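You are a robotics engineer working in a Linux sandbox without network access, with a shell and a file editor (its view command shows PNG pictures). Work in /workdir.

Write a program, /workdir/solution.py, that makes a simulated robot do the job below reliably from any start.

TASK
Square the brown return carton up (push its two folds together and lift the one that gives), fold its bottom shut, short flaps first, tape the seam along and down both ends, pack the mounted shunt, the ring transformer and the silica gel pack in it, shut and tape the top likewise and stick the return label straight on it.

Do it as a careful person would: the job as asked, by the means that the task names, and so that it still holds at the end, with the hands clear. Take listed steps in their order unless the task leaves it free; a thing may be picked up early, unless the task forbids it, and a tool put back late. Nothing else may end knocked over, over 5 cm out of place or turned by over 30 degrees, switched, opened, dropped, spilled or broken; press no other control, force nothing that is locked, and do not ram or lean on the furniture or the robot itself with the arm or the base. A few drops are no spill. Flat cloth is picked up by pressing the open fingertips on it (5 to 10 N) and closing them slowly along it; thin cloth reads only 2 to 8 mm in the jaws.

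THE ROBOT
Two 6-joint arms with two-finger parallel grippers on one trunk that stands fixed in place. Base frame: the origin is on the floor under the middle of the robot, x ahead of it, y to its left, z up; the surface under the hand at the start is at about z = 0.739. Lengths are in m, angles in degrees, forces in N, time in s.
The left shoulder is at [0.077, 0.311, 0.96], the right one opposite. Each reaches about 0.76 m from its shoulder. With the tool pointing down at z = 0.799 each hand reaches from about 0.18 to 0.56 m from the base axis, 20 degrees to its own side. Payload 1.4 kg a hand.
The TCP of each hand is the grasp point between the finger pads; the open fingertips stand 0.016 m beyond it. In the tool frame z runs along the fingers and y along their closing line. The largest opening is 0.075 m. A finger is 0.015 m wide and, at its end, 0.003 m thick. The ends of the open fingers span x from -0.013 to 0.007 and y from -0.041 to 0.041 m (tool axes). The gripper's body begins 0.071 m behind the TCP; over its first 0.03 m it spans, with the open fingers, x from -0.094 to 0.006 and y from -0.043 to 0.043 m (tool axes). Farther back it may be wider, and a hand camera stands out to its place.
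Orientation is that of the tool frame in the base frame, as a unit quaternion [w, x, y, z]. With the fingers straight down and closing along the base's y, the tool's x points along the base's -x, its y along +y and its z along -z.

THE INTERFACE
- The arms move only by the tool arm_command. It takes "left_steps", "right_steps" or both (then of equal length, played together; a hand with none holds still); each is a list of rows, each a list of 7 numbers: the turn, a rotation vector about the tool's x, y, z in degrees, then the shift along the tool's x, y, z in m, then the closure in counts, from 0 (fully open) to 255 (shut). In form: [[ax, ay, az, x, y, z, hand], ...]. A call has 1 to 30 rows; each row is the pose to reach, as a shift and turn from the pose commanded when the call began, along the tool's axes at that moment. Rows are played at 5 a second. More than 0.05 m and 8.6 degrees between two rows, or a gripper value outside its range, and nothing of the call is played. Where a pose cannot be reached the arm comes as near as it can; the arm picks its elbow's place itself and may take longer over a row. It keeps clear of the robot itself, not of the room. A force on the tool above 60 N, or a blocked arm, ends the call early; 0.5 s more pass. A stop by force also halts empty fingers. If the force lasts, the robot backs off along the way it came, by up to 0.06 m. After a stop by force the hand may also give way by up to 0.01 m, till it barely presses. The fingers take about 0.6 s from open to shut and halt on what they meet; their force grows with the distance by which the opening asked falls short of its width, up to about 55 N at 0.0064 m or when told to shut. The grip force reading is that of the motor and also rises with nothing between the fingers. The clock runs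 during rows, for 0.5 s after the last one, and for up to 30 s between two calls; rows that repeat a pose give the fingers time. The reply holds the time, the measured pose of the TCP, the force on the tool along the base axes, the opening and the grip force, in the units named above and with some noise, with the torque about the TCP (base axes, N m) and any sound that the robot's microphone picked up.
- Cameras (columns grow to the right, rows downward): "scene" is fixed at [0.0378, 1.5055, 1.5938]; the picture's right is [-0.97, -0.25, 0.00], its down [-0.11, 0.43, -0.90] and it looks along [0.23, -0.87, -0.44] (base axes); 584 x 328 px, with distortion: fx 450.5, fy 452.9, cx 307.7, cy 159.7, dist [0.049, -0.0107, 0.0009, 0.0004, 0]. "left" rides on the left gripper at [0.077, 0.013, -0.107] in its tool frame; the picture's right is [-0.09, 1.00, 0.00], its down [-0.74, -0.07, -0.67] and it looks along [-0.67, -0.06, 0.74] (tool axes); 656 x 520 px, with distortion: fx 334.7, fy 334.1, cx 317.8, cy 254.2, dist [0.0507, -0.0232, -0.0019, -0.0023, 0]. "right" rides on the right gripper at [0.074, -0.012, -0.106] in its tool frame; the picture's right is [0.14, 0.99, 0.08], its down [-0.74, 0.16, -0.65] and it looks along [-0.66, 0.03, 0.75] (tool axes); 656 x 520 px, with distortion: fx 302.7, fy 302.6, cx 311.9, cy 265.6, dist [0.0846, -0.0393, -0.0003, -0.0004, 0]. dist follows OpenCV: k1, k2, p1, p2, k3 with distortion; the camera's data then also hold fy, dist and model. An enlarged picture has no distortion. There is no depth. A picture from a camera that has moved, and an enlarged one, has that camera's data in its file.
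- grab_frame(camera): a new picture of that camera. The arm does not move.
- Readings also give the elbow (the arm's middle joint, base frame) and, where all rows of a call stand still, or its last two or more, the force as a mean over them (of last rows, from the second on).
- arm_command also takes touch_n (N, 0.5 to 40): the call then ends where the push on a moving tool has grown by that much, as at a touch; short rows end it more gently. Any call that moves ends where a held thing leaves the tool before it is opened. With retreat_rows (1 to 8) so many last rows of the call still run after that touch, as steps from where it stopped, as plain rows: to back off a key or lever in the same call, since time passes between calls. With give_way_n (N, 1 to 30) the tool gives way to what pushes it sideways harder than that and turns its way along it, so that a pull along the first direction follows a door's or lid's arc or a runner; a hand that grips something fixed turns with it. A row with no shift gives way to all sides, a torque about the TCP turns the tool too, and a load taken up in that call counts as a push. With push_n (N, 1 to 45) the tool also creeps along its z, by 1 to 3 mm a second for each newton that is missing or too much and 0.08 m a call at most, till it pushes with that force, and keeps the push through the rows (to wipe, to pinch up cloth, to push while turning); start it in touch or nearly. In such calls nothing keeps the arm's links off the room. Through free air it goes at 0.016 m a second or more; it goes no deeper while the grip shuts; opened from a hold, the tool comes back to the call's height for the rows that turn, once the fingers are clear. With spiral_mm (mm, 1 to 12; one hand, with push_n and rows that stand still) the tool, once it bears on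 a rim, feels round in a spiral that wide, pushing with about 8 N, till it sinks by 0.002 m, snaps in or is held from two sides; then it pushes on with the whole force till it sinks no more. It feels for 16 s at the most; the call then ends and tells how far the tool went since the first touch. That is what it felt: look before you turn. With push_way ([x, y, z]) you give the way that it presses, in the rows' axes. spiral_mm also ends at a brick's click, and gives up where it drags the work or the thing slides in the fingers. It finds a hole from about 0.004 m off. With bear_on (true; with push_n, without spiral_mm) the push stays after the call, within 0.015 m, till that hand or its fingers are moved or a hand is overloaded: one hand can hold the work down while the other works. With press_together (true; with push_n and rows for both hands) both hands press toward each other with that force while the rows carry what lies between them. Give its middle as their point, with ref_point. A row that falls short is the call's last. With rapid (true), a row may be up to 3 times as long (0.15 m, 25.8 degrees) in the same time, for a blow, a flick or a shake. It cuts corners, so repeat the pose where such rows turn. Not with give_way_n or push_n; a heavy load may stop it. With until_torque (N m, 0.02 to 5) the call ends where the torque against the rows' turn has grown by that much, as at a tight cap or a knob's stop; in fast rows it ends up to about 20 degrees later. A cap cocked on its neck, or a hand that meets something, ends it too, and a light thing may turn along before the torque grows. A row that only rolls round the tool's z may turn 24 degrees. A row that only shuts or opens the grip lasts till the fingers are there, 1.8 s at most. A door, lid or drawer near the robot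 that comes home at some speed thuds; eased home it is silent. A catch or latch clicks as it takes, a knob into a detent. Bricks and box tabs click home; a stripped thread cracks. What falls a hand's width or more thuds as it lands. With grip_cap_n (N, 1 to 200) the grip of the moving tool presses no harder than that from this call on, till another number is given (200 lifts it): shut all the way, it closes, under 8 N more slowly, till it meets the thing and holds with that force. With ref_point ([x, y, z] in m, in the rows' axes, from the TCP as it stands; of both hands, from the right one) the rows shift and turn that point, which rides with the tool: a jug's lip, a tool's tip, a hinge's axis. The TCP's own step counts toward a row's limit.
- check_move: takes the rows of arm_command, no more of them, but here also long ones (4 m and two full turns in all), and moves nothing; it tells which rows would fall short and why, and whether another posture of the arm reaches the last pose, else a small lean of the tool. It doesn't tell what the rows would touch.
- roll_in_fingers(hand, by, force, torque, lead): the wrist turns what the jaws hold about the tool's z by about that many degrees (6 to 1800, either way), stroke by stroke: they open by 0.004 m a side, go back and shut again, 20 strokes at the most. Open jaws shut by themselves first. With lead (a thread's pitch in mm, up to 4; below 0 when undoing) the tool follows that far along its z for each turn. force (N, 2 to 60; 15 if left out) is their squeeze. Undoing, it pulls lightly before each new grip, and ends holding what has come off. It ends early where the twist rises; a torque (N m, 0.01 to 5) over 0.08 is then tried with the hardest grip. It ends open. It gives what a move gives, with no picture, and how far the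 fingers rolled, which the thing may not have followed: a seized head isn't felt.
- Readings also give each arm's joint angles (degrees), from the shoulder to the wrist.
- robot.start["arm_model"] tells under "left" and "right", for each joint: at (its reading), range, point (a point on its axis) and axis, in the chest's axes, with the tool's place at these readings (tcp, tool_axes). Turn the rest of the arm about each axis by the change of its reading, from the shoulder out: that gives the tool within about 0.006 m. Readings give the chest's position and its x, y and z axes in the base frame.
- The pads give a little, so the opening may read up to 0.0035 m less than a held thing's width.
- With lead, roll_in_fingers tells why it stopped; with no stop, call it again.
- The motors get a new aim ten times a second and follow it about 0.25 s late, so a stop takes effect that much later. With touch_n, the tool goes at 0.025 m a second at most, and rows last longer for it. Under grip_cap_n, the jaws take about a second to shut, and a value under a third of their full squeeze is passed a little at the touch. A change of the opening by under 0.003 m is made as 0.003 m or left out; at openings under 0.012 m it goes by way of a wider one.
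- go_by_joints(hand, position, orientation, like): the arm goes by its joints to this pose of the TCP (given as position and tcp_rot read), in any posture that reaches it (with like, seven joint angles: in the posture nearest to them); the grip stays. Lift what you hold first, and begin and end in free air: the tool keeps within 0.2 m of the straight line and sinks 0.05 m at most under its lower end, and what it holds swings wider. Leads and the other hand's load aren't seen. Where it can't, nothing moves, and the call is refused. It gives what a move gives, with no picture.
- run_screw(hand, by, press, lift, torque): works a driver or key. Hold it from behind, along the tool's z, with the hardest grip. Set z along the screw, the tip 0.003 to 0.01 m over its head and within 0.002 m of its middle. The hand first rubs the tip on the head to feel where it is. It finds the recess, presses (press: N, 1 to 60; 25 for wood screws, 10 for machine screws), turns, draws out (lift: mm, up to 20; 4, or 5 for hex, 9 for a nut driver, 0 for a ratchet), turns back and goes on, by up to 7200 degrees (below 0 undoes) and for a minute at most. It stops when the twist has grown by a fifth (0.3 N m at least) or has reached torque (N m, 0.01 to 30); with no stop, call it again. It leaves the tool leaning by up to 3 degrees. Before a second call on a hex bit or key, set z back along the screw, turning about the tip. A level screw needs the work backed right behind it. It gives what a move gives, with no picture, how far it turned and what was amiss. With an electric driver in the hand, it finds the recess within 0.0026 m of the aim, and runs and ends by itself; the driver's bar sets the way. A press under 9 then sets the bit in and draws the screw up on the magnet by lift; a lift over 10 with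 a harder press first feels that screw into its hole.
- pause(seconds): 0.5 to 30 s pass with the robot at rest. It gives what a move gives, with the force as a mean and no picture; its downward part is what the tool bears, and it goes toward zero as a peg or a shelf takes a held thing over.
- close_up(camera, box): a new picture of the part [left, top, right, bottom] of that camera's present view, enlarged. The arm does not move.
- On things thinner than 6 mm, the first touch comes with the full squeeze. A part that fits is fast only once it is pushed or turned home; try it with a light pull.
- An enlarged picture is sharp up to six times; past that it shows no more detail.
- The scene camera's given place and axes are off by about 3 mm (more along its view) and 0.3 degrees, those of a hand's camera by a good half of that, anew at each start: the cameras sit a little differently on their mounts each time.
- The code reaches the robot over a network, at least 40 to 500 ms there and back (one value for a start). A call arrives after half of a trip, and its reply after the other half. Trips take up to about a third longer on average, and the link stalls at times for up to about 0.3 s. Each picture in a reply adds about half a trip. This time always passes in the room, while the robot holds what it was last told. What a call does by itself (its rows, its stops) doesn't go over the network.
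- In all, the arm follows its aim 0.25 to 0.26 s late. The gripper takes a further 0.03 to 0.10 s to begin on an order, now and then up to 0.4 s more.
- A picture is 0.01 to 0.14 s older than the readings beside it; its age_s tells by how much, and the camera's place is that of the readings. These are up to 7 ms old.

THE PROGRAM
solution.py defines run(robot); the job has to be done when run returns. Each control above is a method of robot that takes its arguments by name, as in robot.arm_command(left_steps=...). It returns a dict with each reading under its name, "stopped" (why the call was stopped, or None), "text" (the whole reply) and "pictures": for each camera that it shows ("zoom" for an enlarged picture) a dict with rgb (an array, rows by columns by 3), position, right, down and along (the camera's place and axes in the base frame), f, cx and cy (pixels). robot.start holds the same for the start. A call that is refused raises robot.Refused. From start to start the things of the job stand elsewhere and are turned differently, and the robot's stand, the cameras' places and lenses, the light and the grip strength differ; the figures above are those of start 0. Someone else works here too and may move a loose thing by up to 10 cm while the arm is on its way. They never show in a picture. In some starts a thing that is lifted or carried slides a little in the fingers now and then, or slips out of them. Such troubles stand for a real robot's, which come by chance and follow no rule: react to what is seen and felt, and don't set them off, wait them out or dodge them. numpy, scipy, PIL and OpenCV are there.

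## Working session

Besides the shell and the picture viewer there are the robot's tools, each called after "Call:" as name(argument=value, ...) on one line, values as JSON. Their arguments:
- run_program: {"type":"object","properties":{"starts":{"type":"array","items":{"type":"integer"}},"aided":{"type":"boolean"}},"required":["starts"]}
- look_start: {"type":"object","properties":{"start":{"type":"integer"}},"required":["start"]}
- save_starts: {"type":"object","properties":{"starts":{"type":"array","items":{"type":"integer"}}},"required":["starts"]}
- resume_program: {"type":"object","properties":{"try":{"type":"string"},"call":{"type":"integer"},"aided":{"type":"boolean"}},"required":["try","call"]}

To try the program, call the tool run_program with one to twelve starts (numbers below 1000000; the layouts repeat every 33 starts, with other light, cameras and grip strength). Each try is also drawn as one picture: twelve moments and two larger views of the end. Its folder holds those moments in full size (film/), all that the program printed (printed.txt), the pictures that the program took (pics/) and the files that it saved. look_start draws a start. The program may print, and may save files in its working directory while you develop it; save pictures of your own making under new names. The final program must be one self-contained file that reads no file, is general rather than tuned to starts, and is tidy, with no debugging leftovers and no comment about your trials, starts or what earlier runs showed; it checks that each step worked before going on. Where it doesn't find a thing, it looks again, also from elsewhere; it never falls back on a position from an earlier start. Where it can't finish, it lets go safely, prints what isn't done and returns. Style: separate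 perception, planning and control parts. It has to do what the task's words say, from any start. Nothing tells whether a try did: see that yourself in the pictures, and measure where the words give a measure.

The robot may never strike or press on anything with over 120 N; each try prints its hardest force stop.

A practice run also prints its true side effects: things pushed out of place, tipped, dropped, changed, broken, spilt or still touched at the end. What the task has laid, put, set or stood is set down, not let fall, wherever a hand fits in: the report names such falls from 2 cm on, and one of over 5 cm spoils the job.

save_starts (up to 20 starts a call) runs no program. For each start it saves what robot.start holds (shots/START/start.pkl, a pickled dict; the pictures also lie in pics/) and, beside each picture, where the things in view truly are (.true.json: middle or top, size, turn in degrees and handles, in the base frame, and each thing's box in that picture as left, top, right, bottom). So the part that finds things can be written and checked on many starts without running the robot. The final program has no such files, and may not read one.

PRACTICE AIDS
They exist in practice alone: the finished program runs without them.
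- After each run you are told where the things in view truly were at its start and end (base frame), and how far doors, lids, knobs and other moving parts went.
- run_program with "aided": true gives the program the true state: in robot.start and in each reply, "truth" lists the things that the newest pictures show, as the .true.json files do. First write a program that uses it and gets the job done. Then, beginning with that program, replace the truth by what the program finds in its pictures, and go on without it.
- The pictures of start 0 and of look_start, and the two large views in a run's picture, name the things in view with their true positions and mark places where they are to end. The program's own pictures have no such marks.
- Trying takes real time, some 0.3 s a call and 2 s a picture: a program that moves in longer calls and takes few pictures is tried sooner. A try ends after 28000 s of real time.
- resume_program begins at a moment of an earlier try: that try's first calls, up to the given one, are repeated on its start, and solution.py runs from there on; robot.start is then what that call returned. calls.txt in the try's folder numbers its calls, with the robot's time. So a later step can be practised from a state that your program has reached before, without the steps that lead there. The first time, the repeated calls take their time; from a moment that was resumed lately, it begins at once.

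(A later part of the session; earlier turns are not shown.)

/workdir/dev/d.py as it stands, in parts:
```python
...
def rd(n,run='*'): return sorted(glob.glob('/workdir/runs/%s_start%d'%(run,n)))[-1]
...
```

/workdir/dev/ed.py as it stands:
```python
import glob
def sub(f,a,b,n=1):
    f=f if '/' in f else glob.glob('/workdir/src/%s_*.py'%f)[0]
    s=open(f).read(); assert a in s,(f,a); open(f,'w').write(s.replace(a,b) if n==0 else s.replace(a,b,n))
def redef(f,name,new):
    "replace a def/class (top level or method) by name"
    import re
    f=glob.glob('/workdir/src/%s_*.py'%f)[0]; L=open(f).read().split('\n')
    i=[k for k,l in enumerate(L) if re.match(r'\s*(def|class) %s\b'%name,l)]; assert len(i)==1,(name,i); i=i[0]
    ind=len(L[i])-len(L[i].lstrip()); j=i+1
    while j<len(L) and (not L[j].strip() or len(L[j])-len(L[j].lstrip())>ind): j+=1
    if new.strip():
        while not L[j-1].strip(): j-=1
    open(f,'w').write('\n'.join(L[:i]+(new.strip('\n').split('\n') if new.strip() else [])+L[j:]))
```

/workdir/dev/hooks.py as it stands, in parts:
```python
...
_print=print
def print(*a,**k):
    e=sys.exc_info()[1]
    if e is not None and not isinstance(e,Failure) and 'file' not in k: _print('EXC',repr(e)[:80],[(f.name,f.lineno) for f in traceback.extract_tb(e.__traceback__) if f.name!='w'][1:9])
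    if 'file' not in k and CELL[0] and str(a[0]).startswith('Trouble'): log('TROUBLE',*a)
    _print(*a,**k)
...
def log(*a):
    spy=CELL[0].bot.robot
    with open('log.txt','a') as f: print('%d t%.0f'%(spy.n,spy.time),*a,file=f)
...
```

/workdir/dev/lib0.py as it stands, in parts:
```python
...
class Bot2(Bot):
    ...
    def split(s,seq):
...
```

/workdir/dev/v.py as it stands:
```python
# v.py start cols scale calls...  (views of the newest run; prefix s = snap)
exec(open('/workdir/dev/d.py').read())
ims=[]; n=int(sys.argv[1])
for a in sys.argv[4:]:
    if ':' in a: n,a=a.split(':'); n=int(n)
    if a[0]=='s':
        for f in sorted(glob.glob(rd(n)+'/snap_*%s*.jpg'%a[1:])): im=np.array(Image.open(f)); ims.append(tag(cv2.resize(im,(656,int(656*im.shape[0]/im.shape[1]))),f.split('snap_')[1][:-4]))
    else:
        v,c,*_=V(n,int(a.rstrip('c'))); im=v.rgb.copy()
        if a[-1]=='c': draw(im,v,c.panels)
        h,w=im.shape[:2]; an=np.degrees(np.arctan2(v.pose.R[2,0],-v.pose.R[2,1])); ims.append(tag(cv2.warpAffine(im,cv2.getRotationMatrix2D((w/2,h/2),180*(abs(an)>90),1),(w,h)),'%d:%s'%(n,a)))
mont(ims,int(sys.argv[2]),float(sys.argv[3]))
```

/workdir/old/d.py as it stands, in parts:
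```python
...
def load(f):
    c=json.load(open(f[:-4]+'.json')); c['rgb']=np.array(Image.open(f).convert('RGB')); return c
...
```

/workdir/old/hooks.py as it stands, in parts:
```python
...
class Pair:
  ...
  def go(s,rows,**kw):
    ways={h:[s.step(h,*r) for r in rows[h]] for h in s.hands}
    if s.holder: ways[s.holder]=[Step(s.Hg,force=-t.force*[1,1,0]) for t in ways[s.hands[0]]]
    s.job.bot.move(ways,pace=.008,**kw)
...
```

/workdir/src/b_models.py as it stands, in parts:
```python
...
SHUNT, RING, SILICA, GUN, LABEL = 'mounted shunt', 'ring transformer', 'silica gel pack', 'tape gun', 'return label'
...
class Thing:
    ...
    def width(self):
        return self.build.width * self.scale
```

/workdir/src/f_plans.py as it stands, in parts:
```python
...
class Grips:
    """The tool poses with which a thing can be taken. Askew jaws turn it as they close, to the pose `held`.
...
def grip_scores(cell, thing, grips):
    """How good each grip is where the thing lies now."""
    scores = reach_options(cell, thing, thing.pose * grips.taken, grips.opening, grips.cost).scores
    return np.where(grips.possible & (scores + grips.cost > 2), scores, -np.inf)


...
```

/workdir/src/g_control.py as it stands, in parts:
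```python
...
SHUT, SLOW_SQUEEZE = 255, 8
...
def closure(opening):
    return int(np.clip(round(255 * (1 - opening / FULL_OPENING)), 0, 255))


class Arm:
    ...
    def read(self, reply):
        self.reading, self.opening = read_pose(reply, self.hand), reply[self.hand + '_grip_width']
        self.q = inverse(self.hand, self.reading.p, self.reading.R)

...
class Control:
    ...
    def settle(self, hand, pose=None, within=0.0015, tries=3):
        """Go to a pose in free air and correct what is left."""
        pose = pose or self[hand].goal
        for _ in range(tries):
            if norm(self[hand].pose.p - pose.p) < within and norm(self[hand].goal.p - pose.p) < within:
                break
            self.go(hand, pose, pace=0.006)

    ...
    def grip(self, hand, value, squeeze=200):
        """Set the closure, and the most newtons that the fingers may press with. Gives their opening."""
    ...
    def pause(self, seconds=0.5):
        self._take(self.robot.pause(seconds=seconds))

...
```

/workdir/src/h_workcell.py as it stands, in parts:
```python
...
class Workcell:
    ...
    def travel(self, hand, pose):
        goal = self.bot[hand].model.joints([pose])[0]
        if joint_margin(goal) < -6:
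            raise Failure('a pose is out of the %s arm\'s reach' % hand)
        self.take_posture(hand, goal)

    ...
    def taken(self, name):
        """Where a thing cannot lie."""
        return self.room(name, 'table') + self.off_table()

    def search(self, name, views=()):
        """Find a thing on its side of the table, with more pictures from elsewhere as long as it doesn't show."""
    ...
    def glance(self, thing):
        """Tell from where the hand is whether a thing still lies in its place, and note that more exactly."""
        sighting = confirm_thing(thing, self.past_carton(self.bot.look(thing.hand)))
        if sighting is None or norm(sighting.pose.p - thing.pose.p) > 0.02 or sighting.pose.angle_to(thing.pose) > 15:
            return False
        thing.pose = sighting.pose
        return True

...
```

```bash
cd /workdir && cat src/d_*.py
```

```text
# ======================================================================== perception: finding things on the table


def block(x, y, z):
    return corners(*zip(x, y, z))


def disc(x, y, radius, z):
    angle, height = grid(range(0, 360, 20), z)
    return vectors(x + radius * cosd(angle), y + radius * sind(angle), height)


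class Looks:
    """How a thing looks: convex parts (points, kind of surface, weight), the lowest first.

    Its origin lies `level` above the table, its markings `top` above that, and its size varies by `spread`.
    Where it `stands_out`, its surroundings are unlike its lowest part."""

    def __init__(self, level, top, spread, *parts, stands_out=False):
        self.level, self.top, self.spread, self.parts, self.stands_out = level, top, spread, parts, stands_out
        self.radius = max(norm(points[:, :2]).max() for points, _, _ in parts)


FLAT, PACKED_SHUNT, STUCK_LABEL = 'flat carton', 'shunt in the carton', 'label on the carton'
SHUNT_ON_SIDE, SHUNT_ON_BACK = 'shunt on its side', 'shunt on its back'
OTHER_FACES = {SHUNT: (SHUNT_ON_SIDE, SHUNT_ON_BACK)}
LOOKS = {
    SHUNT: Looks(0, .02, .05, (block((-.0625, .0625), (-.018, .018), (0, .009)), 'black', 1),
                 (block((-.0545, -.023), (-.0127, .0127), (.016, .023)), 'brass', .5),
                 (block((.023, .0545), (-.0127, .0127), (.016, .023)), 'brass', .5), stands_out=True),
    SHUNT_ON_SIDE: Looks(0, .03, .05, (block((-.0625, -.027), (-.0155, -.004), (0, .036)), 'black', 1),
                         (block((.027, .0625), (-.0155, -.004), (0, .036)), 'black', 1),
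                         (block((-.0545, -.023), (-.003, .009), (.018, .031)), 'brass', .5),
                         (block((.023, .0545), (-.003, .009), (.018, .031)), 'brass', .5), stands_out=True),
    SHUNT_ON_BACK: Looks(0, .03, .05, (block((-.0625, .0625), (-.018, .018), (.02, .031)), 'black', 1),
                         stands_out=True),
    RING: Looks(0, .025, .05, (disc(0, 0, .0275, (0, .032)), 'red', 1),
                (block((-.018, .018), (.024, .043), (0, .032)), 'red', 1),
                (disc(0, 0, .01, (.033,)), 'hole', .5), stands_out=True),
    SILICA: Looks(0, .028, .05, (block((-.0425, .0425), (-.026, .026), (.02, .028)), 'white', .1),
                  (block((-.03, .03), (.004, .013), (.028, .028)), 'blue', 1),
                  (block((-.03, .03), (-.0135, -.0045), (.028, .028)), 'blue', 1)),
    GUN: Looks(.029, .022, 0, (block((-.1535, -.023), (-.0285, -.0065), (-.021, .021)), 'red', 1),
               (disc(.034, .008, .054, (-.024, .024)), 'warm', .1), (disc(.034, .008, .036, (.026,)), 'red', 1)),
    LABEL: Looks(.075, 0, 0, (block((-.06, .06), (-.026, .084), (-.01, 0)), 'dark', 1),
                 (block((-.038, .038), (-.057, .057), (0, 0)), 'white', 1),
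                 (block((-.029, .029), (-.004, .046), (0, 0)), 'print', .3),
                 (block((-.028, .028), (-.041, -.019), (0, 0)), 'grey', .3)),
    FLAT: Looks(CARD / 2, .008, 0, (block((-.11, .26), (-.13, .13), (0, .01)), 'card', 1))}
LOOKS[STUCK_LABEL] = Looks(0, 0, 0, *LOOKS[LABEL].parts[1:])
LOOKS[PACKED_SHUNT] = Looks(0, .02, .05, LOOKS[SHUNT].parts[0],
                            (block((-.023, .023), (-.011, .011), (.018, .02)), 'warm', .1),
                            *((points, 'bright', 3) for points, _, _ in LOOKS[SHUNT].parts[1:]))


def closing(image, size):
    return cv2.morphologyEx(image, cv2.MORPH_CLOSE, np.ones((size, size), np.uint8))


def surface_kinds(view, pixels, step):
    """How well each cell of a grid, `step` metres fine, shows each kind of surface."""
    light, red, yellow = np.moveaxis(view.sample(view.colour, pixels) - np.float32([0, *view.grey]), 2, 0)
    stroke, patch, around = (int(size / step + 0.5) * 2 + 1 for size in (0.003, 0.014, 0.03))
    shade = light - cv2.dilate(cv2.blur(light, (3, 3)), np.ones((around, around), np.uint8))
    paper, warmth, glow = closing(shade, stroke), red + yellow, light - np.median(light[light > 0])
    white, black = ramp(paper, -.65, -.35) * ramp(warmth, .3, .2), ramp(shade, -.6, -.95)
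    redness, warm = red - .8 * yellow, ramp(warmth, .25, .4)
    ruby, glint = ramp(redness, .08, .2), ramp(light, 5.2, 5.4) * closing(np.maximum(black, warm), patch)
    return {'light': light, 'dark': ramp(shade, -.45, -.75), 'white': white,
            'black': black * ramp(cv2.blur(redness, (stroke, stroke)), .4, .25),
            'print': np.minimum(4 * cv2.blur(white * ramp(paper - shade, .06, .2), (2 * stroke - 1,) * 2), 1),
            'grey': ramp(cv2.blur(shade, (stroke, stroke)), -.08, -.18) * ramp(paper, -.8, -.6), 'red': ruby,
            'brass': np.maximum(1.3 * ramp(yellow - red, .05, .2), glint), 'card': view.sample(view.card, pixels),
            'blue': 2.2 * white * ramp(closing(warmth, 2 * stroke + 1) - warmth, .04, .11) * ramp(warmth, -.04, -.12),
            'warm': warm, 'hole': np.maximum(black, 1 - ruby), 'bright': ramp(glow, .35, .65)}


class Chart:
    """Pictures laid onto one level square. Columns run along x and rows along y."""

    def __init__(self, views, centre, radius, step):
        u = np.arange(-radius, radius, step)
        self.step, self.points = step, centre + vectors(u[None], u[:, None], 0)
        self.eyes, self.seen, self.kinds = [], [], []
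        for view in views:
            line = view.pose.p - self.points
            seen = view.sees(self.points) & (line[..., 2] > 0.35 * norm(line))
            if seen.mean() > 0.02:
                self.eyes.append(view.pose.p)
                self.seen.append(seen * np.float32(np.minimum(0.45 / norm(line), 1) ** 2))
                self.kinds.append(surface_kinds(view, view.project(self.points), step))

    def mean(self, kind, unseen=0.4):
        total = sum(seen * kinds[kind] for seen, kinds in zip(self.seen, self.kinds))
        return np.float32((total + 0.05 * unseen) / (sum(self.seen) + 0.05))

    def _paint(self, looks, pose, scale, eye, corner, size):
        """Which part of a thing covers each cell of a window, as seen from a place."""
        image = np.zeros(size, np.uint8)
        for number, (points, _, _) in enumerate(looks.parts, 1):
            rays = pose(points * scale) - eye
            cells = (eye + rays * (corner[2] - eye[2]) / np.minimum(rays[:, 2:], -0.01) - corner)[:, :2] / self.step
            cells -= 0.4 * np.sign(cells - cells.mean(0))
            cv2.fillConvexPoly(image, cv2.convexHull(np.rint(16 * cells).astype(np.int32)), number, shift=4)
        return image

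    def guesses(self, looks, allowed, count):
        """The places and turns at which a thing's top view matches best."""
        half = int(looks.radius / self.step) + 2
        means = {kind: self.mean(kind) - 0.5 for _, kind, _ in looks.parts}
        corner, yaws, scores = np.array([-half * self.step, -half * self.step, 0]), np.arange(0, 360, 10.0), []
        for yaw in yaws:
            image = self._paint(looks, Pose(0 * X, rot(Z, yaw)), 1, 100 * Z, corner, (2 * half + 1,) * 2)
            parts = [cv2.filter2D(means[kind], -1, np.float32(image == k) / (image == k).sum())
                     for k, (_, kind, _) in enumerate(looks.parts, 1)]
            scores.append(np.where(allowed, np.mean(parts, 0) + np.min(parts, 0), -9))
        best, found = np.max(scores, 0), []
        for _ in range(count):
            cell = np.unravel_index(best.argmax(), best.shape)
            if best[cell] > -0.6:
                found.append((self.points[cell] - looks.top * Z, yaws[np.argmax([s[cell] for s in scores])]))
            best[norm(self.points - self.points[cell]) < 0.6 * looks.radius] = -9
        return found

    def refine(self, looks, place, yaw, scale=1.0):
        """Fit a thing's outlines near a guess."""
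        reach = looks.radius * 1.15 + 0.04
        low, high = (np.maximum((place + s * reach - self.points[0, 0]) / self.step, 0).astype(int) for s in (-1, 1))
        window = np.s_[low[1]:high[1], low[0]:high[0]]
        corner, size = self.points[low[1], low[0]], self.seen[0][window].shape
        near = norm((self.points[window] - place)[..., :2]) < looks.radius
        k = np.argmax([(seen[window][near] > 0).mean() ** 3 * unit(eye - place)[2] / norm(eye - place)
                       for seen, eye in zip(self.seen, self.eyes)])
        seen, weights = self.seen[k][window] > 0, np.array([weight for _, _, weight in looks.parts])

        def unpack(x):
            return Pose(place + 0.01 * np.array([x[0], x[1], 0]), rot(Z, yaw + 8 * x[2])), scale + looks.spread * x[3]

        def tally(x):
            image = self._paint(looks, *unpack(x), self.eyes[k], corner, size)
            parts = [(image == j, self.kinds[k][kind][window]) for j, (_, kind, _) in enumerate(looks.parts, 1)]
            return np.array([(kind[part] @ seen[part], seen[part].sum(), part.sum()) for part, kind in parts]).T

        def cost(x):
            matched, shown, _ = tally(x)
            return (2 * x[3] ** 2 + 0.2 * x[:3] @ x[:3]) * 1e-5 / self.step ** 2 - weights @ (matched - 0.5 * shown)

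        x = np.zeros(4)
        for width in (1, 0.3):
            x = minimize(cost, x, method='Nelder-Mead', options={
                'initial_simplex': x + width * (np.eye(5, 4) - 0.2), 'xatol': 0.02, 'fatol': 1, 'maxfev': 150}).x
        matched, shown, whole = tally(x)
        shares = np.minimum((matched + 3) / (shown + 5), 1)
        if looks.stands_out:
            bare = np.uint8(self._paint(looks, *unpack(x), self.eyes[k], corner, size) == 0)
            around = seen & (np.abs(cv2.distanceTransform(bare, cv2.DIST_L2, 3) * self.step - 0.011) < 0.005)
            shares *= ramp(self.kinds[k][looks.parts[0][1]][window][around].sum() / (around.sum() + 1), 0.6, 0.25)
        return Sighting(*unpack(x), (shares.mean() + shares.min()) / 2, shown @ weights / (whole @ weights + 1))


class Sighting:
    """Where a thing was seen, its size against the usual one, how well it matched and how much of it showed."""

    def __init__(self, pose, scale, match, visible):
        self.pose, self.scale, self.match, self.visible = pose, scale, match, visible


def find_thing(name, views, table, near, within, taken=Boxes()):
    """The best sighting of a thing within some distance of a point and outside other things, or None."""
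    looks = LOOKS[name]
    radius = within + looks.radius + 0.03
    chart = Chart(views, np.array([*near[:2], table + looks.level + looks.top]), radius, max(0.001, radius / 190))
    if not chart.eyes:
        return None

    def allowed(points, slack):
        return (norm((points - near)[..., :2]) < within + slack) & (taken.distance(points) > 0.005)

    guesses = chart.guesses(looks, allowed(chart.points, 0), 3 if within > 0.05 else 1)
    found = [chart.refine(looks, place, yaw + turn) for place, yaw in guesses for turn in (0, 180)]
    found = [s for s in found if s.match > 0.6 and s.visible > 0.4 and allowed(s.pose.p + looks.top * Z, 0.015)]
    return max(found, key=lambda s: s.match + 0.2 * s.visible, default=None)


def find_lying(name, *where):
    """A thing as it is seen on the table, or None. To count as lying on another face, nearly all of it has to show."""
    for face in (name, *OTHER_FACES.get(name, ())):
        sighting = find_thing(face, *where)
        if sighting and (face == name or sighting.visible > 0.85):
            return Thing(name, sighting.pose, sighting.scale, face)
    return None


def confirm_thing(thing, view):
    """A sighting of a thing close to where it is taken to be, or None."""
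    looks = LOOKS[thing.face]
    chart = Chart([view], thing.pose.p + looks.top * Z, 1.15 * looks.radius + 0.04, 0.001)
    if not chart.eyes:
        return None
    sighting = chart.refine(looks, thing.pose.p, heading(thing.pose.R[:, 0]), thing.scale)
    return sighting if sighting.match > 0.6 and sighting.visible > 0.15 else None


TABLE_WIDTH = 1.2


def find_table(views, inside):
    """The table's frame (middle of its near edge, x away from it) and its half width, from a point on it.

    Also tells what length of its side edges showed."""
    chart = Chart(views, inside, 0.9, 0.005)
    slopes, weight = 0, 0.05
    for seen, kinds in zip(chart.seen, chart.kinds):
        seen = cv2.erode(seen, np.ones((7, 7)))
        change = np.dstack(np.gradient(cv2.GaussianBlur(kinds['light'], (0, 0), 1))[::-1])
        slopes, weight = slopes + seen[..., None] * change / (norm(change)[..., None] + 0.05), weight + seen
    slopes, places = (slopes / weight[..., None]).reshape(-1, 2), (chart.points - inside)[..., :2].reshape(-1, 2)

    def edge(outward, least, span):
        """How much the pictures darken outward at each distance."""
        near = (places @ outward > least) & (np.abs(places @ [-outward[1], outward[0]]) < span)
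        bins = np.rint(places[near] @ outward / 0.005).astype(int)
        votes = np.bincount(bins, -slopes[near] @ outward, len(distances))
        return np.convolve(votes[:len(distances)], [1, 2, 1], 'same')

    def edges(yaw):
        x, y = rot(Z, yaw)[:2, :2].T
        front, sides = edge(-x, 0.1, 0.5), np.add.outer(edge(y, 0.3, 0.2), edge(-y, 0.3, 0.2))
        sides[np.abs(np.add.outer(distances, distances) - TABLE_WIDTH) > 0.025] = -np.inf
        best = [front.argmax(), *np.unravel_index(sides.argmax(), sides.shape)]
        return front.max() + sides.max(), sides.max(), yaw, *distances[best]

    distances = np.arange(0, 0.9, 0.005)
    _, votes, yaw, front, left, right = max(edges(yaw) for yaw in np.arange(-30, 30.1, 0.75))
    return Pose(inside, rot(Z, yaw)) * Pose([-front, (left - right) / 2, 0]), (left + right) / 2, votes / 600


LEAFLET_TILT = rot(Y, -54.0)
LEAFLET = Boxes.between([-.005, -.22, -.15], [.33, .22, .005])


def find_leaflet(views, desk):
    """The tilted leaflet's pose: its brown drawings agree between the pictures only on its own plane."""
    sheet = vectors(np.arange(0.02, 0.2, 0.006)[:, None], np.arange(-0.5, 0.5, 0.006), 0)

    def agreement(pose):
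        points = pose(sheet)
        seen = np.array([view.sees(points) for view in views])
        card = np.array([view.sample(view.card, view.project(points)) for view in views])
        return (((seen * card).sum(0) / (seen.sum(0) + 1)) ** 3).sum(0)

    poses = [desk * Pose([depth, 0, 0], rot(Z, yaw) @ LEAFLET_TILT)
             for depth, yaw in zip(*grid(np.arange(0.38, 0.62, 0.015), range(-12, 13, 4)))]
    pose = max(poses, key=lambda p: agreement(p).sum())
    along = np.convolve(np.minimum(agreement(pose), 2), np.hanning(80) ** 0.3, 'same')
    return pose * Pose(sheet[0, along.argmax()] * Y)


# ======================================================================== perception: the carton's state


def find_flat_carton(view, table, near):
    """The flat carton's pose. The slots between its flaps are off centre and tell which way round it lies."""
    sighting = find_thing(FLAT, [view], table, near, 0.35)
    if sighting is None or sighting.visible < 0.7 or sighting.match < 0.8:
        return None
    along = np.outer([-1, 1], np.arange(0.065, 0.125, 0.003)).ravel()
    slots = vectors(np.arange(0.03, 0.05, 0.001)[:, None], along, 0.009)
    light, found = np.ascontiguousarray(view.colour[..., 0]), []
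    for turn in (0.0, 180.0):
        pose = sighting.pose.turned(rot(Z, turn), Carton(sighting.pose).middle)
        fit = Fit([view], lambda x: [Carton(nudge(x, view.pose.p) * pose).panels], [.015] * 3 + [3] * 3)
        points = (nudge(fit.x, view.pose.p) * pose)(slots)
        darkness = view.sample(closing(light, 15) - light, view.project(points)) * view.sees(points)
        found.append((darkness.mean(1).max(), pose))
    (faint, _), (clear, pose) = sorted(found, key=lambda f: f[0])
    return pose if clear > 1.5 * faint + 0.03 else None


def search_carton(views, carton, within, turns):
    """The carton slid to where its outline covers the most card and tape."""
    steps = np.linspace(-within, within, 15)
    x, y, turn = grid(steps, steps, turns)
    motions = carton.slide(carton.middle + vectors(x, y, 0), turn)
    points = motions[:, None](carton.panels.corners().reshape(-1, 3))
    scores = np.zeros(len(x))
    for view in views:
        warm = ramp((view.colour[..., 1:] - view.grey).sum(2) / view.tint.sum(), .4, .7)
        gain = cv2.resize((warm - 0.5) * view.free, None, fx=0.25, fy=0.25, interpolation=cv2.INTER_AREA)
        for k, pixels in enumerate(view.project(points).astype(np.int32)):
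            inside = cv2.fillConvexPoly(np.zeros(gain.shape, np.uint8), cv2.convexHull(pixels), 1, shift=2)
            scores[k] += gain[inside > 0].sum()
    return carton.moved(motions[scores.argmax()])


def fit_carton(views, carton, shift=0.015, shear=5.0, bend=5.0):
    """The carton's state fitted to the edges in some pictures, and that fit."""
    upper = np.repeat([carton.upper_end == BOTTOM, carton.upper_end != BOTTOM], 4)

    def state(x):
        flaps = carton.flaps.copy()
        flaps[upper] += x[4:8]
        return Carton(carton.slide(carton.middle + [x[0], x[1], 0], x[2]) * carton.pose, carton.opening + x[3], flaps)

    def model(x):
        panels = state(x).panels
        return [panels.at(Pose(camera_error)) for camera_error in x[8:].reshape(-1, 3)]

    spread = [shift, shift, 400 * shift, shear] + [bend] * 4 + [0.0015] * 3 * len(views)
    fit = max((Fit(views, model, spread, seed=seed) for seed in range(2)), key=lambda f: f.share)
    return state(fit.x), fit


def rim_evidence(views, panels):
    """How many more of the panels' rim points lie on an edge than would by chance."""
    total = 0.0
    for view in views:
        index, _, *rims = visible_rims(view, panels)
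        if len(index):
            total += (rim_scores(view, *rims, 2).max(1) - 0.4).sum()
    return total


def search_flaps(views, carton):
    """The carton with each upper flap at the angle that agrees best with the pictures."""
    for side in (0, 2, 1, 3):
        states = [carton] + [carton.folded([side], angle) for angle in range(-18, 124, 3)]
        scores = np.array([rim_evidence(views, state.panels) for state in states])
        carton = states[np.argmax(scores + 4 * (np.arange(len(states)) == 0))]
    return carton


def locate_carton(views, guesses):
    """The carton's state and how much of its outline shows.

    It is as the first guess says, or one of them slid and sheared."""
    carton, fit = fit_carton(views, guesses[0])
    if fit.share < 0.65:
        sheared = [guesses[0].sheared(opening) for opening in (55, 70, 110, 125) if guesses[0].can_shear()]
        guesses = [search_carton(views, guess, 0.12, range(-45, 46, 9)) for guess in guesses + sheared]
        other = max((fit_carton(views, guess) for guess in guesses), key=lambda f: f[1].share)
        if other[1].share > fit.share + 0.05 * (fit.share > 0.45):
            carton, fit = other
    if carton.upper_end is not None and carton.upper_flaps()[::2].min() < 75:
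        guess = search_flaps(views, carton)
        if guess is not carton:
            carton, fit = fit_carton(views, guess, 0.005)
    shut = np.repeat(carton.flaps.reshape(2, 4)[:, ::2].min(1) > 75, 4)
    flaps = np.select([shut, np.abs(carton.flaps) < 7], [90, 0], carton.flaps)
    return Carton(carton.pose, carton.opening, flaps), fit.share


def taped_share(views, carton, points, across):
    """The share of these points that look unlike the bare card on both sides, or None if too few are in view."""
    taped, seen = np.zeros(len(points), bool), np.zeros(len(points), bool)
    for view in views:
        lanes = points[:, None] + np.outer([0.01, -0.048, 0.048], across)
        length, _, _, face = carton.panels.cast(view.pose.p, lanes[:, 0] - view.pose.p)
        clear = view.sees(lanes).all(1) & (length > 0.97) & ((face * unit(view.pose.p - points)).sum(1) > 0.25)
        colour = view.sample(view.colour, view.project(lanes))
        taped, seen = taped | clear & (norm(colour[:, 0] - colour[:, 1:].mean(1)) > 0.055), seen | clear
    return taped.sum() / seen.sum() if seen.mean() > 0.6 else None
```

```bash
cd /workdir && python3 dev/v.py 271 3 0.7 562c 618 620 622 666 668
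```

```text
(no output)
```

View /workdir/dev/m.png

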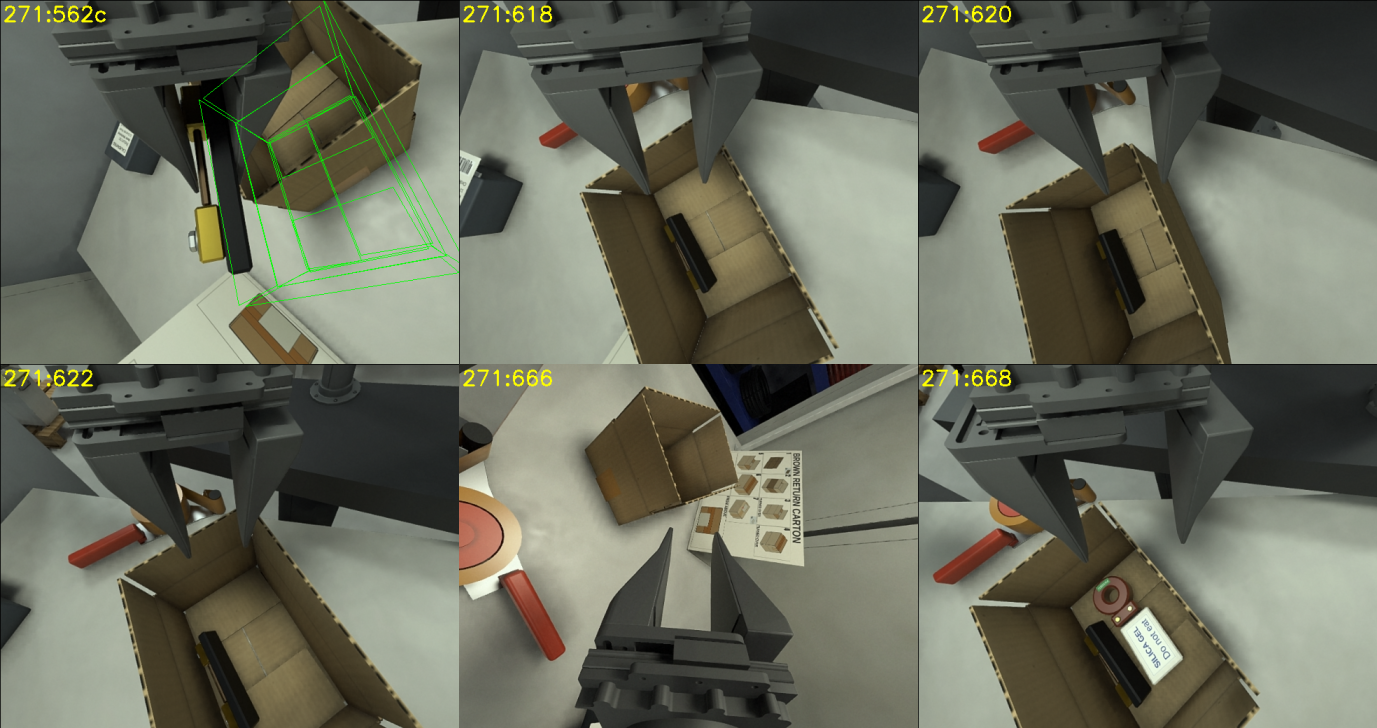

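```bash
cd /workdir && grep -n "class Grips" -A75 src/f_*.py; grep -n "def grip" -A32 src/g_*.py; grep -n "class Build" -A70 src/b_*.py
```

```text
28:class Grips:
29-    """The tool poses with which a thing can be taken. Askew jaws turn it as they close, to the pose `held`.
30-
31-    The first `square` grips are not askew; the others repeat these in the same order."""
32-
33-    def __init__(self, thing):
34-        build = thing.build
35-        self.askew, lean, side, turn, shift = grid(
36-            (0, -15, 15, -30, 30), range(-45, 31, 5), (0, 180), build.turns, build.shifts)
37-        spot = build.spot * thing.scale + vectors(shift, 0, 0.007 * np.abs(sind(lean)))
38-        self.held, self.taken = (tips(spot, rot(Z, side + turn + a) @ rot(Y, -lean) @ frame(-Z, x=X), 0)
39-                                 for a in (0, self.askew))
40-        self.opening, self.square = min(thing.width() + 0.035, FULL_OPENING), (self.askew == 0).sum()
41-        self.cost = np.abs(self.askew) / 20 + np.abs(lean) / 100 + np.abs(turn - turn.mean()) / 100 + 10 * np.abs(shift)
42-        self.possible = thing.width() / cosd(self.askew) + 0.03 * np.abs(sind(self.askew)) < self.opening - 0.008
43-        self.possible &= (self.askew == 0) | (len(build.turns) == 1)
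44-        for poses, opening in ((self.taken, self.opening), (self.held, thing.width())):
45-            balls = gripper_balls(opening)
46-            gaps = build.boxes[1:].distance(poses[:, None](balls[:, :3]) / thing.scale) - balls[:, 3]
47-            self.possible &= gaps.min(1) > -0.003
48-
49-
50-def reach_options(cell, thing, poses, opening, cost=0.0):
51-    """Ways straight down to tool poses at the table."""
52-    return Options(cell.bot[thing.hand], Pose.row([poses + 0.07 * Z, poses]), cell.room(thing.name, 'table'),
53-                   cell.table_box(), cost, opening, bare=0.03, keep=60, least=3)
54-
55-
56-def grip_scores(cell, thing, grips):
57-    """How good each grip is where the thing lies now."""
58-    scores = reach_options(cell, thing, thing.pose * grips.taken, grips.opening, grips.cost).scores
59-    return np.where(grips.possible & (scores + grips.cost > 2), scores, -np.inf)
60-
61-
62-def upright_scores(grips):
63-    return np.where(grips.possible & (grips.askew == 0) & (grips.held.R[:, 2, 2] < -0.9), 5 - grips.cost, -np.inf)
64-
65-
66-def work_zone(cell):
67-    """The room that the carton needs while it is stood up, turned and tipped."""
68-    return sum((Boxes(cell.spot + 0.02 * X, rot(Z, yaw), [.17, .075, .3]) for yaw in (0, 45, 90, 135)),
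69-               Boxes(cell.spot + SHIFTS[ASLANT], rot(Z, ASLANT), [.19, .1, .3]))
70-
71-
72-def gaps_round(thing, places, boxes):
73-    balls = thing.balls()
74-    return (boxes.distance(places[:, None](balls[:, :3])) - balls[:, 3]).min(1)
75-
76-
77-def free_places(cell, thing, zone):
78-    """Places within reach where a thing would lie free and outside a zone, and the gaps round it there."""
79-    spots = np.transpose(grid(np.arange(0.06, 0.46, 0.025), np.arange(-0.55, 0.54, 0.025), range(0, 360, 15)))
80-    for _ in range(3):
81-        places = cell.desk * Pose(spots * [1, 1, 0] + LOOKS[thing.name].level * Z, rot(Z, spots[:, 2]))
82-        near = norm((places.p - arm_base(thing.hand))[:, :2]) < 0.62
83-        near &= (spots[:, 0] > 0.055) & (np.abs(spots[:, 1]) < 0.555)
84-        spots, places = spots[near], places[near]
85-        gap = gaps_round(thing, places, cell.room(thing.name, 'table') + zone)
86-        if (gap > 0.008).sum() > 300:
87-            break
88-        spots = np.vstack(spots[np.argsort(-gap)[:300]] + cell.rng.uniform(-1, 1, (12, 300, 3)) * [0.015, 0.015, 8])
89-    return places[gap > 0.008], gap[gap > 0.008]
90-
91-
92-def plan_parking(cell, thing, grips, now, wanted, zone):
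93-    """A grip for now and a free place outside a zone from where one of the wanted grips can follow."""
94-    arm, (places, gap) = cell.bot[thing.hand], free_places(cell, thing, zone)
95-    if not len(gap) or not np.isfinite(wanted.max()):
96-        raise Failure('there is no free place for the ' + thing.name)
97-    spare = gaps_round(thing, places, work_zone(cell) + LABEL_LANE.at(cell.things[LABEL].pose))
98-
99-    def best_grips(scores):
100-        some = np.flatnonzero(np.isfinite(scores))
101-        some = some[np.argsort(-scores[some])]
102-        some = some[np.sort(np.unique(some % grips.square, return_index=True)[1])[:40]]
103-        margin = joint_margin(arm.model.joints(places[:, None] * grips.held[some] + 0.03 * Z))
231:    def grip(self, hand, value, squeeze=200):
232-        """Set the closure, and the most newtons that the fingers may press with. Gives their opening."""
233-        arm = self[hand]
234-        if (value, squeeze) != (arm.grip, arm.squeeze):
235-            options = {} if squeeze == arm.squeeze else {'grip_cap_n': squeeze}
236-            arm.grip, arm.squeeze = value, squeeze
237-            reply = self._take(self.robot.arm_command(**{hand + '_steps': [[0.0] * 6 + [int(value)]] * 3}, **options))
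238-            if 'out of reach' in reply['text']:
239-                arm.halt(read_pose(reply, hand))
240-            before = np.inf
241-            while squeeze < SLOW_SQUEEZE and arm.opening < before - 0.0005:
242-                before = arm.opening
243-                self.pause()
244-        return arm.opening
245-
246-    def pause(self, seconds=0.5):
247-        self._take(self.robot.pause(seconds=seconds))
248-
249-    def look(self, hand):
250-        """A new picture from a hand's camera, with the robot's own parts marked as hidden."""
251-        arm, picture = self[hand], self.robot.grab_frame(camera=hand)['pictures'][hand]
252-        tool = camera_pose(picture) * arm.model.mount.inverse()
253-        joints = inverse(hand, tool.p, tool.R)
254-        view = View(hand, picture, self.calibration.camera(hand, joints), joints)
255-        for hull in gripper_hulls(arm.opening):
256-            view.hide(arm.model.tool(joints)(hull))
257-        view.hide_balls(*self[OTHER[hand]].balls())
258-        view.balance(*self.hues.get(hand, ()))
259-        return view
260-
261-
239:class Build:
240-    """A kind of loose thing: its boxes and balls, its weight, and where, how wide and how hard it is gripped."""
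241-
242-    def __init__(self, hand, boxes, balls=(), weight=0.0, spot=np.zeros(3), width=0.0, squeeze=200,
243-                 turns=(0,), shifts=(0,)):
244-        self.boxes, self.balls = sum((Boxes.between(*b) for b in boxes), Boxes()), np.reshape(balls, (-1, 4))
245-        self.weight, self.spot, self.width, self.squeeze = weight, np.array(spot), width, squeeze
246-        self.hand, self.turns, self.shifts = hand, turns, shifts
247-
248-
249-BUILDS = {
250-    SHUNT: Build('left', [([-.0625, -.018, 0], [.0625, .018, .031])],
251-                 [[x, 0, .016, .019] for x in np.linspace(-.048, .048, 5)], 2.0, [0, 0, .003], .036, 40),
252-    RING: Build('left', [([-.028, -.028, 0], [.028, .028, .037]), ([-.019, .024, 0], [.019, .044, .037])],
253-                ring_of_balls(0, 0, .018, .01, .02) + [[0, .028, .018, .02]], 1.5, [0, 0, .011], .056, 30,
254-                turns=(50, 70, 90, 110, 130)),
255-    SILICA: Build('left', [([-.0425, -.026, 0], [.0425, .026, .028])],
256-                  [[x, y, .014, .016] for x in (-.028, 0, .028) for y in (-.012, .012)], 0.5, [0, 0, .006], .052, 7,
257-                  shifts=(0, -.02, .02)),
258-    GUN: Build('right', [([-.154, -.029, -.022], [-.02, -.006, .022]), ([-.02, -.046, -.029], [.088, .062, .029]),
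259-                         ([.088, -.063, -.029], [.154, -.02, .027])],
260-               [[x, -.0175, 0, .024] for x in (-.135, -.1, -.065, -.03)] + ring_of_balls(.034, .008, 0, .028, .031)
261-               + [[.105, -.04, 0, .027], [.135, -.045, 0, .027]], 4.2, [-.05, -.0175, -.0115], .022),
262-    LABEL: Build('right', [([-.06, -.04, -.075], [.06, .085, 0]), ([-.038, -.057, -.004], [.038, -.04, 0])],
263-                 [[x, y, -.03, .027] for x in (-.037, 0, .037) for y in (-.025, .02, .062)])}
264-
265-
266-class Thing:
267-    """A loose thing as it was last seen or put, and the face it showed. `grip` is the tool's pose on it while held."""
268-
269-    def __init__(self, name, pose, scale=1.0, face=None):
270-        self.name, self.face, self.build, self.hand = name, face or name, BUILDS[name], BUILDS[name].hand
271-        self.pose, self.home, self.scale, self.grip, self.lost = pose, pose, scale, None, False
272-
273-    def boxes(self):
274-        boxes = self.build.boxes
275-        return Boxes(boxes.C * self.scale, boxes.R, boxes.H * self.scale).at(self.pose)
276-
277-    def balls(self):
278-        return self.build.balls * self.scale
279-
280-    def width(self):
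281-        return self.build.width * self.scale
282-
283-
```

```bash
cd /workdir; grep -l -i "crack" runs/*/log.txt; grep -h -i -B4 -A3 "crack" runs/*/log.txt | cut -c1-160 | head -40
```

```text
runs/082_start218/log.txt
537 t1213 FIND ring transformer [537] [ 0.388 -0.025] 108 m 0.80 v 1.00 s 0.98 ERR [-2. -4.] 1.3
538 t1215 ===== 8 pack the silica gel pack
538 t1215 >pick silica gel pack
542 t1227 GLANCE silica gel pack [542] [0.387 0.479] -63 m 1.00 v 1.00 s 1.05 ERR [-7.  5.] -0.1
544 t1232 NOTE heard crack
544 t1232 GRIP left 0.05
545 t1234 WEIGHT 0.5 left 2
545 t1234 PACK [-25.     -7.288   2.809] z [-0.087  0.104 -0.991] tilt 6 beside 2 gaps [58. 27. 17. 15. 10.  2.  1.] m 25
```

```bash
cd /workdir && for r in 07[5-9] 08[0-4]; do for f in runs/${r}_start*/log.txt; do awk -v f=$f '/>pick silica/{p=1} p&&/GLANCE silica/{s=$0; sub(/.* s /,"",s); sub(/ ERR.*/,"",s)} p&&/GRIP left/{g=$4; getline; n=$0; if (n ~ /NOTE/) {getline; n=n $0}; printf "%s s=%s g=%s d=%.1f %s\n", f, s, g, (g-0.052*s)*1000, (n ~ /left the tool/ ? "SLIP":""); p=0}' $f; done; done | awk '{print $4, $5, $1}' | sed 's/d=//;s/runs\///;s/\/log.txt//' | sort -n | awk '{printf "%s | ", $0} END{print ""}'
```

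```text
-56.2 SLIP 084_start273 | -56.2 SLIP 084_start273 | -55.6  078_start174 | -55.6  078_start186 | -55.6  078_start186 | -55.6  083_start186 | -55.6  084_start273 | -55.1  076_start157 | -55.1  076_start163 | -55.1  082_start262 | -54.6  076_start155 | -54.6  076_start163 | -54.6  078_start174 | -54.6  082_start218 | -54.6  082_start262 | -54.6  083_start164 | -54.6  083_start218 | -54.6  084_start272 | -54.6  084_start273 | -54.1  076_start155 | -54.1  076_start164 | -54.1  076_start164 | -54.1  078_start167 | -54.1  078_start173 | -54.1  082_start254 | -54.1  082_start256 | -53.6  076_start138 | -53.6  082_start237 | -53.6  083_start253 | -53.6  084_start268 | -53.6  084_start270 | -53.0  078_start136 | -53.0  082_start235 | -53.0  083_start237 | -53.0  084_start271 | -53.0  084_start274 | -52.5  076_start136 | -52.5  076_start154 | -52.5  084_start266 | -52.5  084_start274 | -52.0  076_start90 | -52.0  082_start255 | -51.5  083_start191 | -51.0  076_start162 | -51.0  078_start165 | -51.0  078_start170 | -51.0  078_start170 | -51.0  078_start191 | -51.0  084_start264 | -51.0  084_start269 | -50.4  076_start147 | -50.4  078_start166 | -50.4  078_start191 | -50.4  083_start166 | -50.4  084_start265 | -50.4  084_start265 | -50.4 SLIP 083_start166 | -50.4 SLIP 084_start265 | -49.9  076_start161 | -49.9  078_start166 | -49.9  078_start193 | -49.9  082_start246 | -49.9  082_start260 | -49.9  082_start261 | -49.9  083_start161 | -49.9 SLIP 082_start260 | -49.4  078_start168 | -49.4  082_start246 | -49.4  083_start193 | -49.4  084_start267 | -48.9  076_start162 | -48.9  082_start258 | -48.4  078_start176 | -48.4  082_start258 | -48.4  082_start261 | -47.8  076_start159 | -47.3  076_start159 | 
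```

```bash
cd /workdir && cat > /tmp/t.py <<'E'
import glob,re
out=[]
for f in sorted(glob.glob('runs/07[5-9]_*/log.txt')+glob.glob('runs/08*_*/log.txt')):
    L=open(f).read().split('\n'); p=False
    for i,l in enumerate(L):
        if '>pick' in l: p='silica' in l
        if p and 'GLANCE silica' in l and ' s ' in l: s=float(re.search(r' s ([\d.]+)',l)[1])
        if p and 'GRIP left' in l:
            g=float(l.split()[-1]); n=' '.join(L[i+1:i+6]); p=False
            out.append((f[5:8]>'082',round((g-.052*s)*1e3,1),f[5:-8].replace('_start','/'),'SLIP'*('left the tool' in n)+'CRACK'*('crack' in L[i-1])))
for k in (0,1): print(' | '.join('%s %s %s'%o[1:] for o in sorted(out) if o[0]==k)); print()
E
python3 /tmp/t.py; python3 - <<'E'
exec(open('/workdir/dev/d.py').read())
for n,run,a,b in ((218,'082',543,545),(273,'084',530,536),(273,'084',583,586)):
  for l in pickle.load(open(rd(n,run)+'/log.pkl','rb')):
    if a<=l[0]<=b and 'left_position' in l[4]: print(n,l[0],l[1],{k:v for k,v in l[3].items() if 'steps' not in k},l[4]['left_grip_width'],l[4]['left_grip_force'],l[4].get('heard'),l[4]['stopped'])
E
```

```text
-4.6 082/218 CRACK | -2.7 078/170  | -2.4 076/147  | -1.7 078/168  | -1.6 078/186  | -1.6 078/193  | -1.6 082/246  | -1.6 082/255  | -1.6 082/261  | -1.4 078/191  | -1.3 076/161  | -1.3 078/176  | -1.2 078/186  | -1.2 082/237  | -1.1 078/191  | -1.1 082/246  | -1.0 082/262  | -0.9 076/162  | -0.9 076/90  | -0.8 076/138  | -0.8 078/166  | -0.8 082/260  | -0.7 076/155  | -0.6 082/258  | -0.5 078/165  | -0.5 082/262  | -0.4 082/260 SLIP | -0.4 082/261  | -0.2 076/155  | -0.1 076/157  | 0.2 076/159  | 0.2 078/173  | 0.2 078/174  | 0.2 082/254  | 0.2 082/256  | 0.3 076/163  | 0.8 076/163  | 1.0 082/235  | 1.3 076/164  | 1.3 076/164 SLIP | 2.0 076/136  | 3.8 078/136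  | 4.0 076/162  | 5.4 078/170  | 6.8 076/159  | 7.0 082/258  | 7.1 078/167  | 7.2 076/154  | 7.4 078/174  | 7.6 078/166 

-1.9 083/191  | -1.4 084/273  | -1.3 084/269  | -1.1 084/265  | -1.1 084/265  | -1.1 084/270  | -1.0 084/273  | -0.9 083/161  | -0.9 083/166  | -0.8 083/193  | -0.7 084/267  | -0.6 083/218  | -0.6 083/237  | -0.1 084/271  | 0.0 084/264  | 0.2 084/274  | 0.4 083/164  | 0.7 083/253  | 0.7 084/274  | 1.4 084/266  | 2.0 083/186  | 3.6 084/265 SLIP | 6.4 084/273 SLIP | 7.6 083/166 SLIP | 7.7 084/273 SLIP | 8.1 084/268  | 8.8 084/272 

218 543 arm_command {} 0.075 0.0 None None
218 544 arm_command {'grip_cap_n': 12} 0.05 7.5 crack None
218 545 arm_command {} 0.05 7.3 None None
273 530 arm_command {} 0.075 0.0 None None
273 531 arm_command {} 0.075 0.0 None None
273 532 arm_command {} 0.075 0.0 None None
273 533 arm_command {} 0.075 0.1 None None
273 534 arm_command {'grip_cap_n': 7} 0.0626 7.8 None None
273 535 pause {'seconds': 0.5} 0.0626 8.1 None None
273 536 arm_command {} 0.0369 0.1 None stopped in row 7 (left hand): the held thing left the tool; the commanded pose is now the measured one
273 583 arm_command {'grip_cap_n': 7} 0.0542 6.2 None None
273 584 pause {'seconds': 0.5} 0.0542 6.2 None None
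273 585 arm_command {} 0.0542 6.1 None None
273 586 arm_command {} 0.0542 6.2 None None
```

```bash
cd /workdir && cat dev/x.py; cat dev/e1.py | head -40; cat dev/build.sh dev/b.sh
```

```text
def silica_test(cell):
    t=cell.things[SILICA]; g=Grips(t); s=grip_scores(cell,t,g)
    if not np.isfinite(s.max()): log('silica out of reach'); return
    k=s.argmax()
    if pick(cell,t,g,k): put(cell,t,t.pose)
    cell.rest('left')
class Peeled(BaseException): pass
def peel_test(cell):
    real=cell.carton; fake=undump('/workdir/runs/082_start237/12.ckpt')[0].carton; fake=fake.moved(Pose((cell.spot+SHIFTS[ASLANT]+HALF_HEIGHT[0]*Z)-fake.middle))
    init=LabelPlan.__init__
    def fake_init(s,c,l):
        c.carton=fake
        try: init(s,c,l)
        finally: c.carton=real
    LabelPlan.__init__=fake_init
    def stop(s): raise Peeled()
    balls=LabelPlan.balls; LabelPlan.balls=stop
    try: lay_label(cell)
    except Peeled: pass
    finally: LabelPlan.__init__=init; LabelPlan.balls=balls
    if not DRY:
        v=cell.bot.look('right'); P=true_thing(cell,LABEL,v.n); A=cell.bot['right'].pose; L=cell.things[LABEL].pose
        _print('PEEL',v.n,P and (L.local(P.p)*1e3).round(),P and (A.local(P.p)*1e3).round())
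STEPS=(STEPS[0],('silica',silica_test),('peel',peel_test))



LIMIT=4200; STOP_AFTER=int(os.environ.get('STOP',99))
SNAP={'down_the_wall'}
def extra(cell):
    def held(tag):
        def f(r,n,*a,**k):
            for t in cell.things.values():
                if t.grip is not None and not DRY:
                    v=cell.bot.look(t.hand); P=true_thing(cell,t.name,v.n); E=cell.bot[t.hand].pose*t.grip.inverse()
                    log('HELD',tag,t.name,P and (E.local(P.p)*1e3).round())
        return f
    spy_on(globals(),'hold_shut',lambda *a:cell.bot.look('left')); spy_on(Taping,'cut',held('cut'))
#!/bin/bash
cd /workdir; cat src/*.py > solution.py; for f in "$@"; do cat $f >> solution.py; done; python3 -m py_compile solution.py && echo built
#!/bin/bash
cd /workdir; dev/build.sh dev/hooks.py dev/e1.py >/dev/null && [ -n "$1" ] && OMP_NUM_THREADS=1 OPENBLAS_NUM_THREADS=1 python3 dev/dry.py "$@"; true
```

```bash
cd /workdir && cp dev/x.py dev/x_peel.py && cat > dev/x.py <<'E'
def silica_test(cell):
    t=cell.things[SILICA]; g=Grips(t); s=grip_scores(cell,t,g); bot=cell.bot
    if not np.isfinite(s.max()): log('silica out of reach'); return
    if np.isfinite(s[g.askew!=0]).any(): s=np.where(g.askew!=0,s,-np.inf)
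    k=s.argmax()
    bot.grip('left', closure(g.opening)); cell.travel('left', t.pose*g.taken[k]+0.07*Z); cell.glance(t)
    pose=t.pose*g.taken[k]; bot.go('left', pose+0.04*Z, pose, pace=0.01); bot.settle('left')
    out=[]
    for cap in (7,10,12,14,16,18,21,24,28):
        bot.sounds=''; w=bot.grip('left',SHUT,cap); r=bot.robot.pause(seconds=.5)
        out.append('%d:%.1f/%.1f%s'%(cap,w*1e3,r.get('left_grip_force',0),bot.sounds))
        if 'crack' in bot.sounds: break
    _print('CAPS askew',g.askew[k],'w %.1f'%(t.width()*1e3),*out)
    bot.grip('left',0); bot.go('left',pose+.07*Z)
STEPS=(STEPS[0],('silica',silica_test))
E
dev/build.sh dev/hooks.py dev/e1.py dev/x.py
```

```text
built
```

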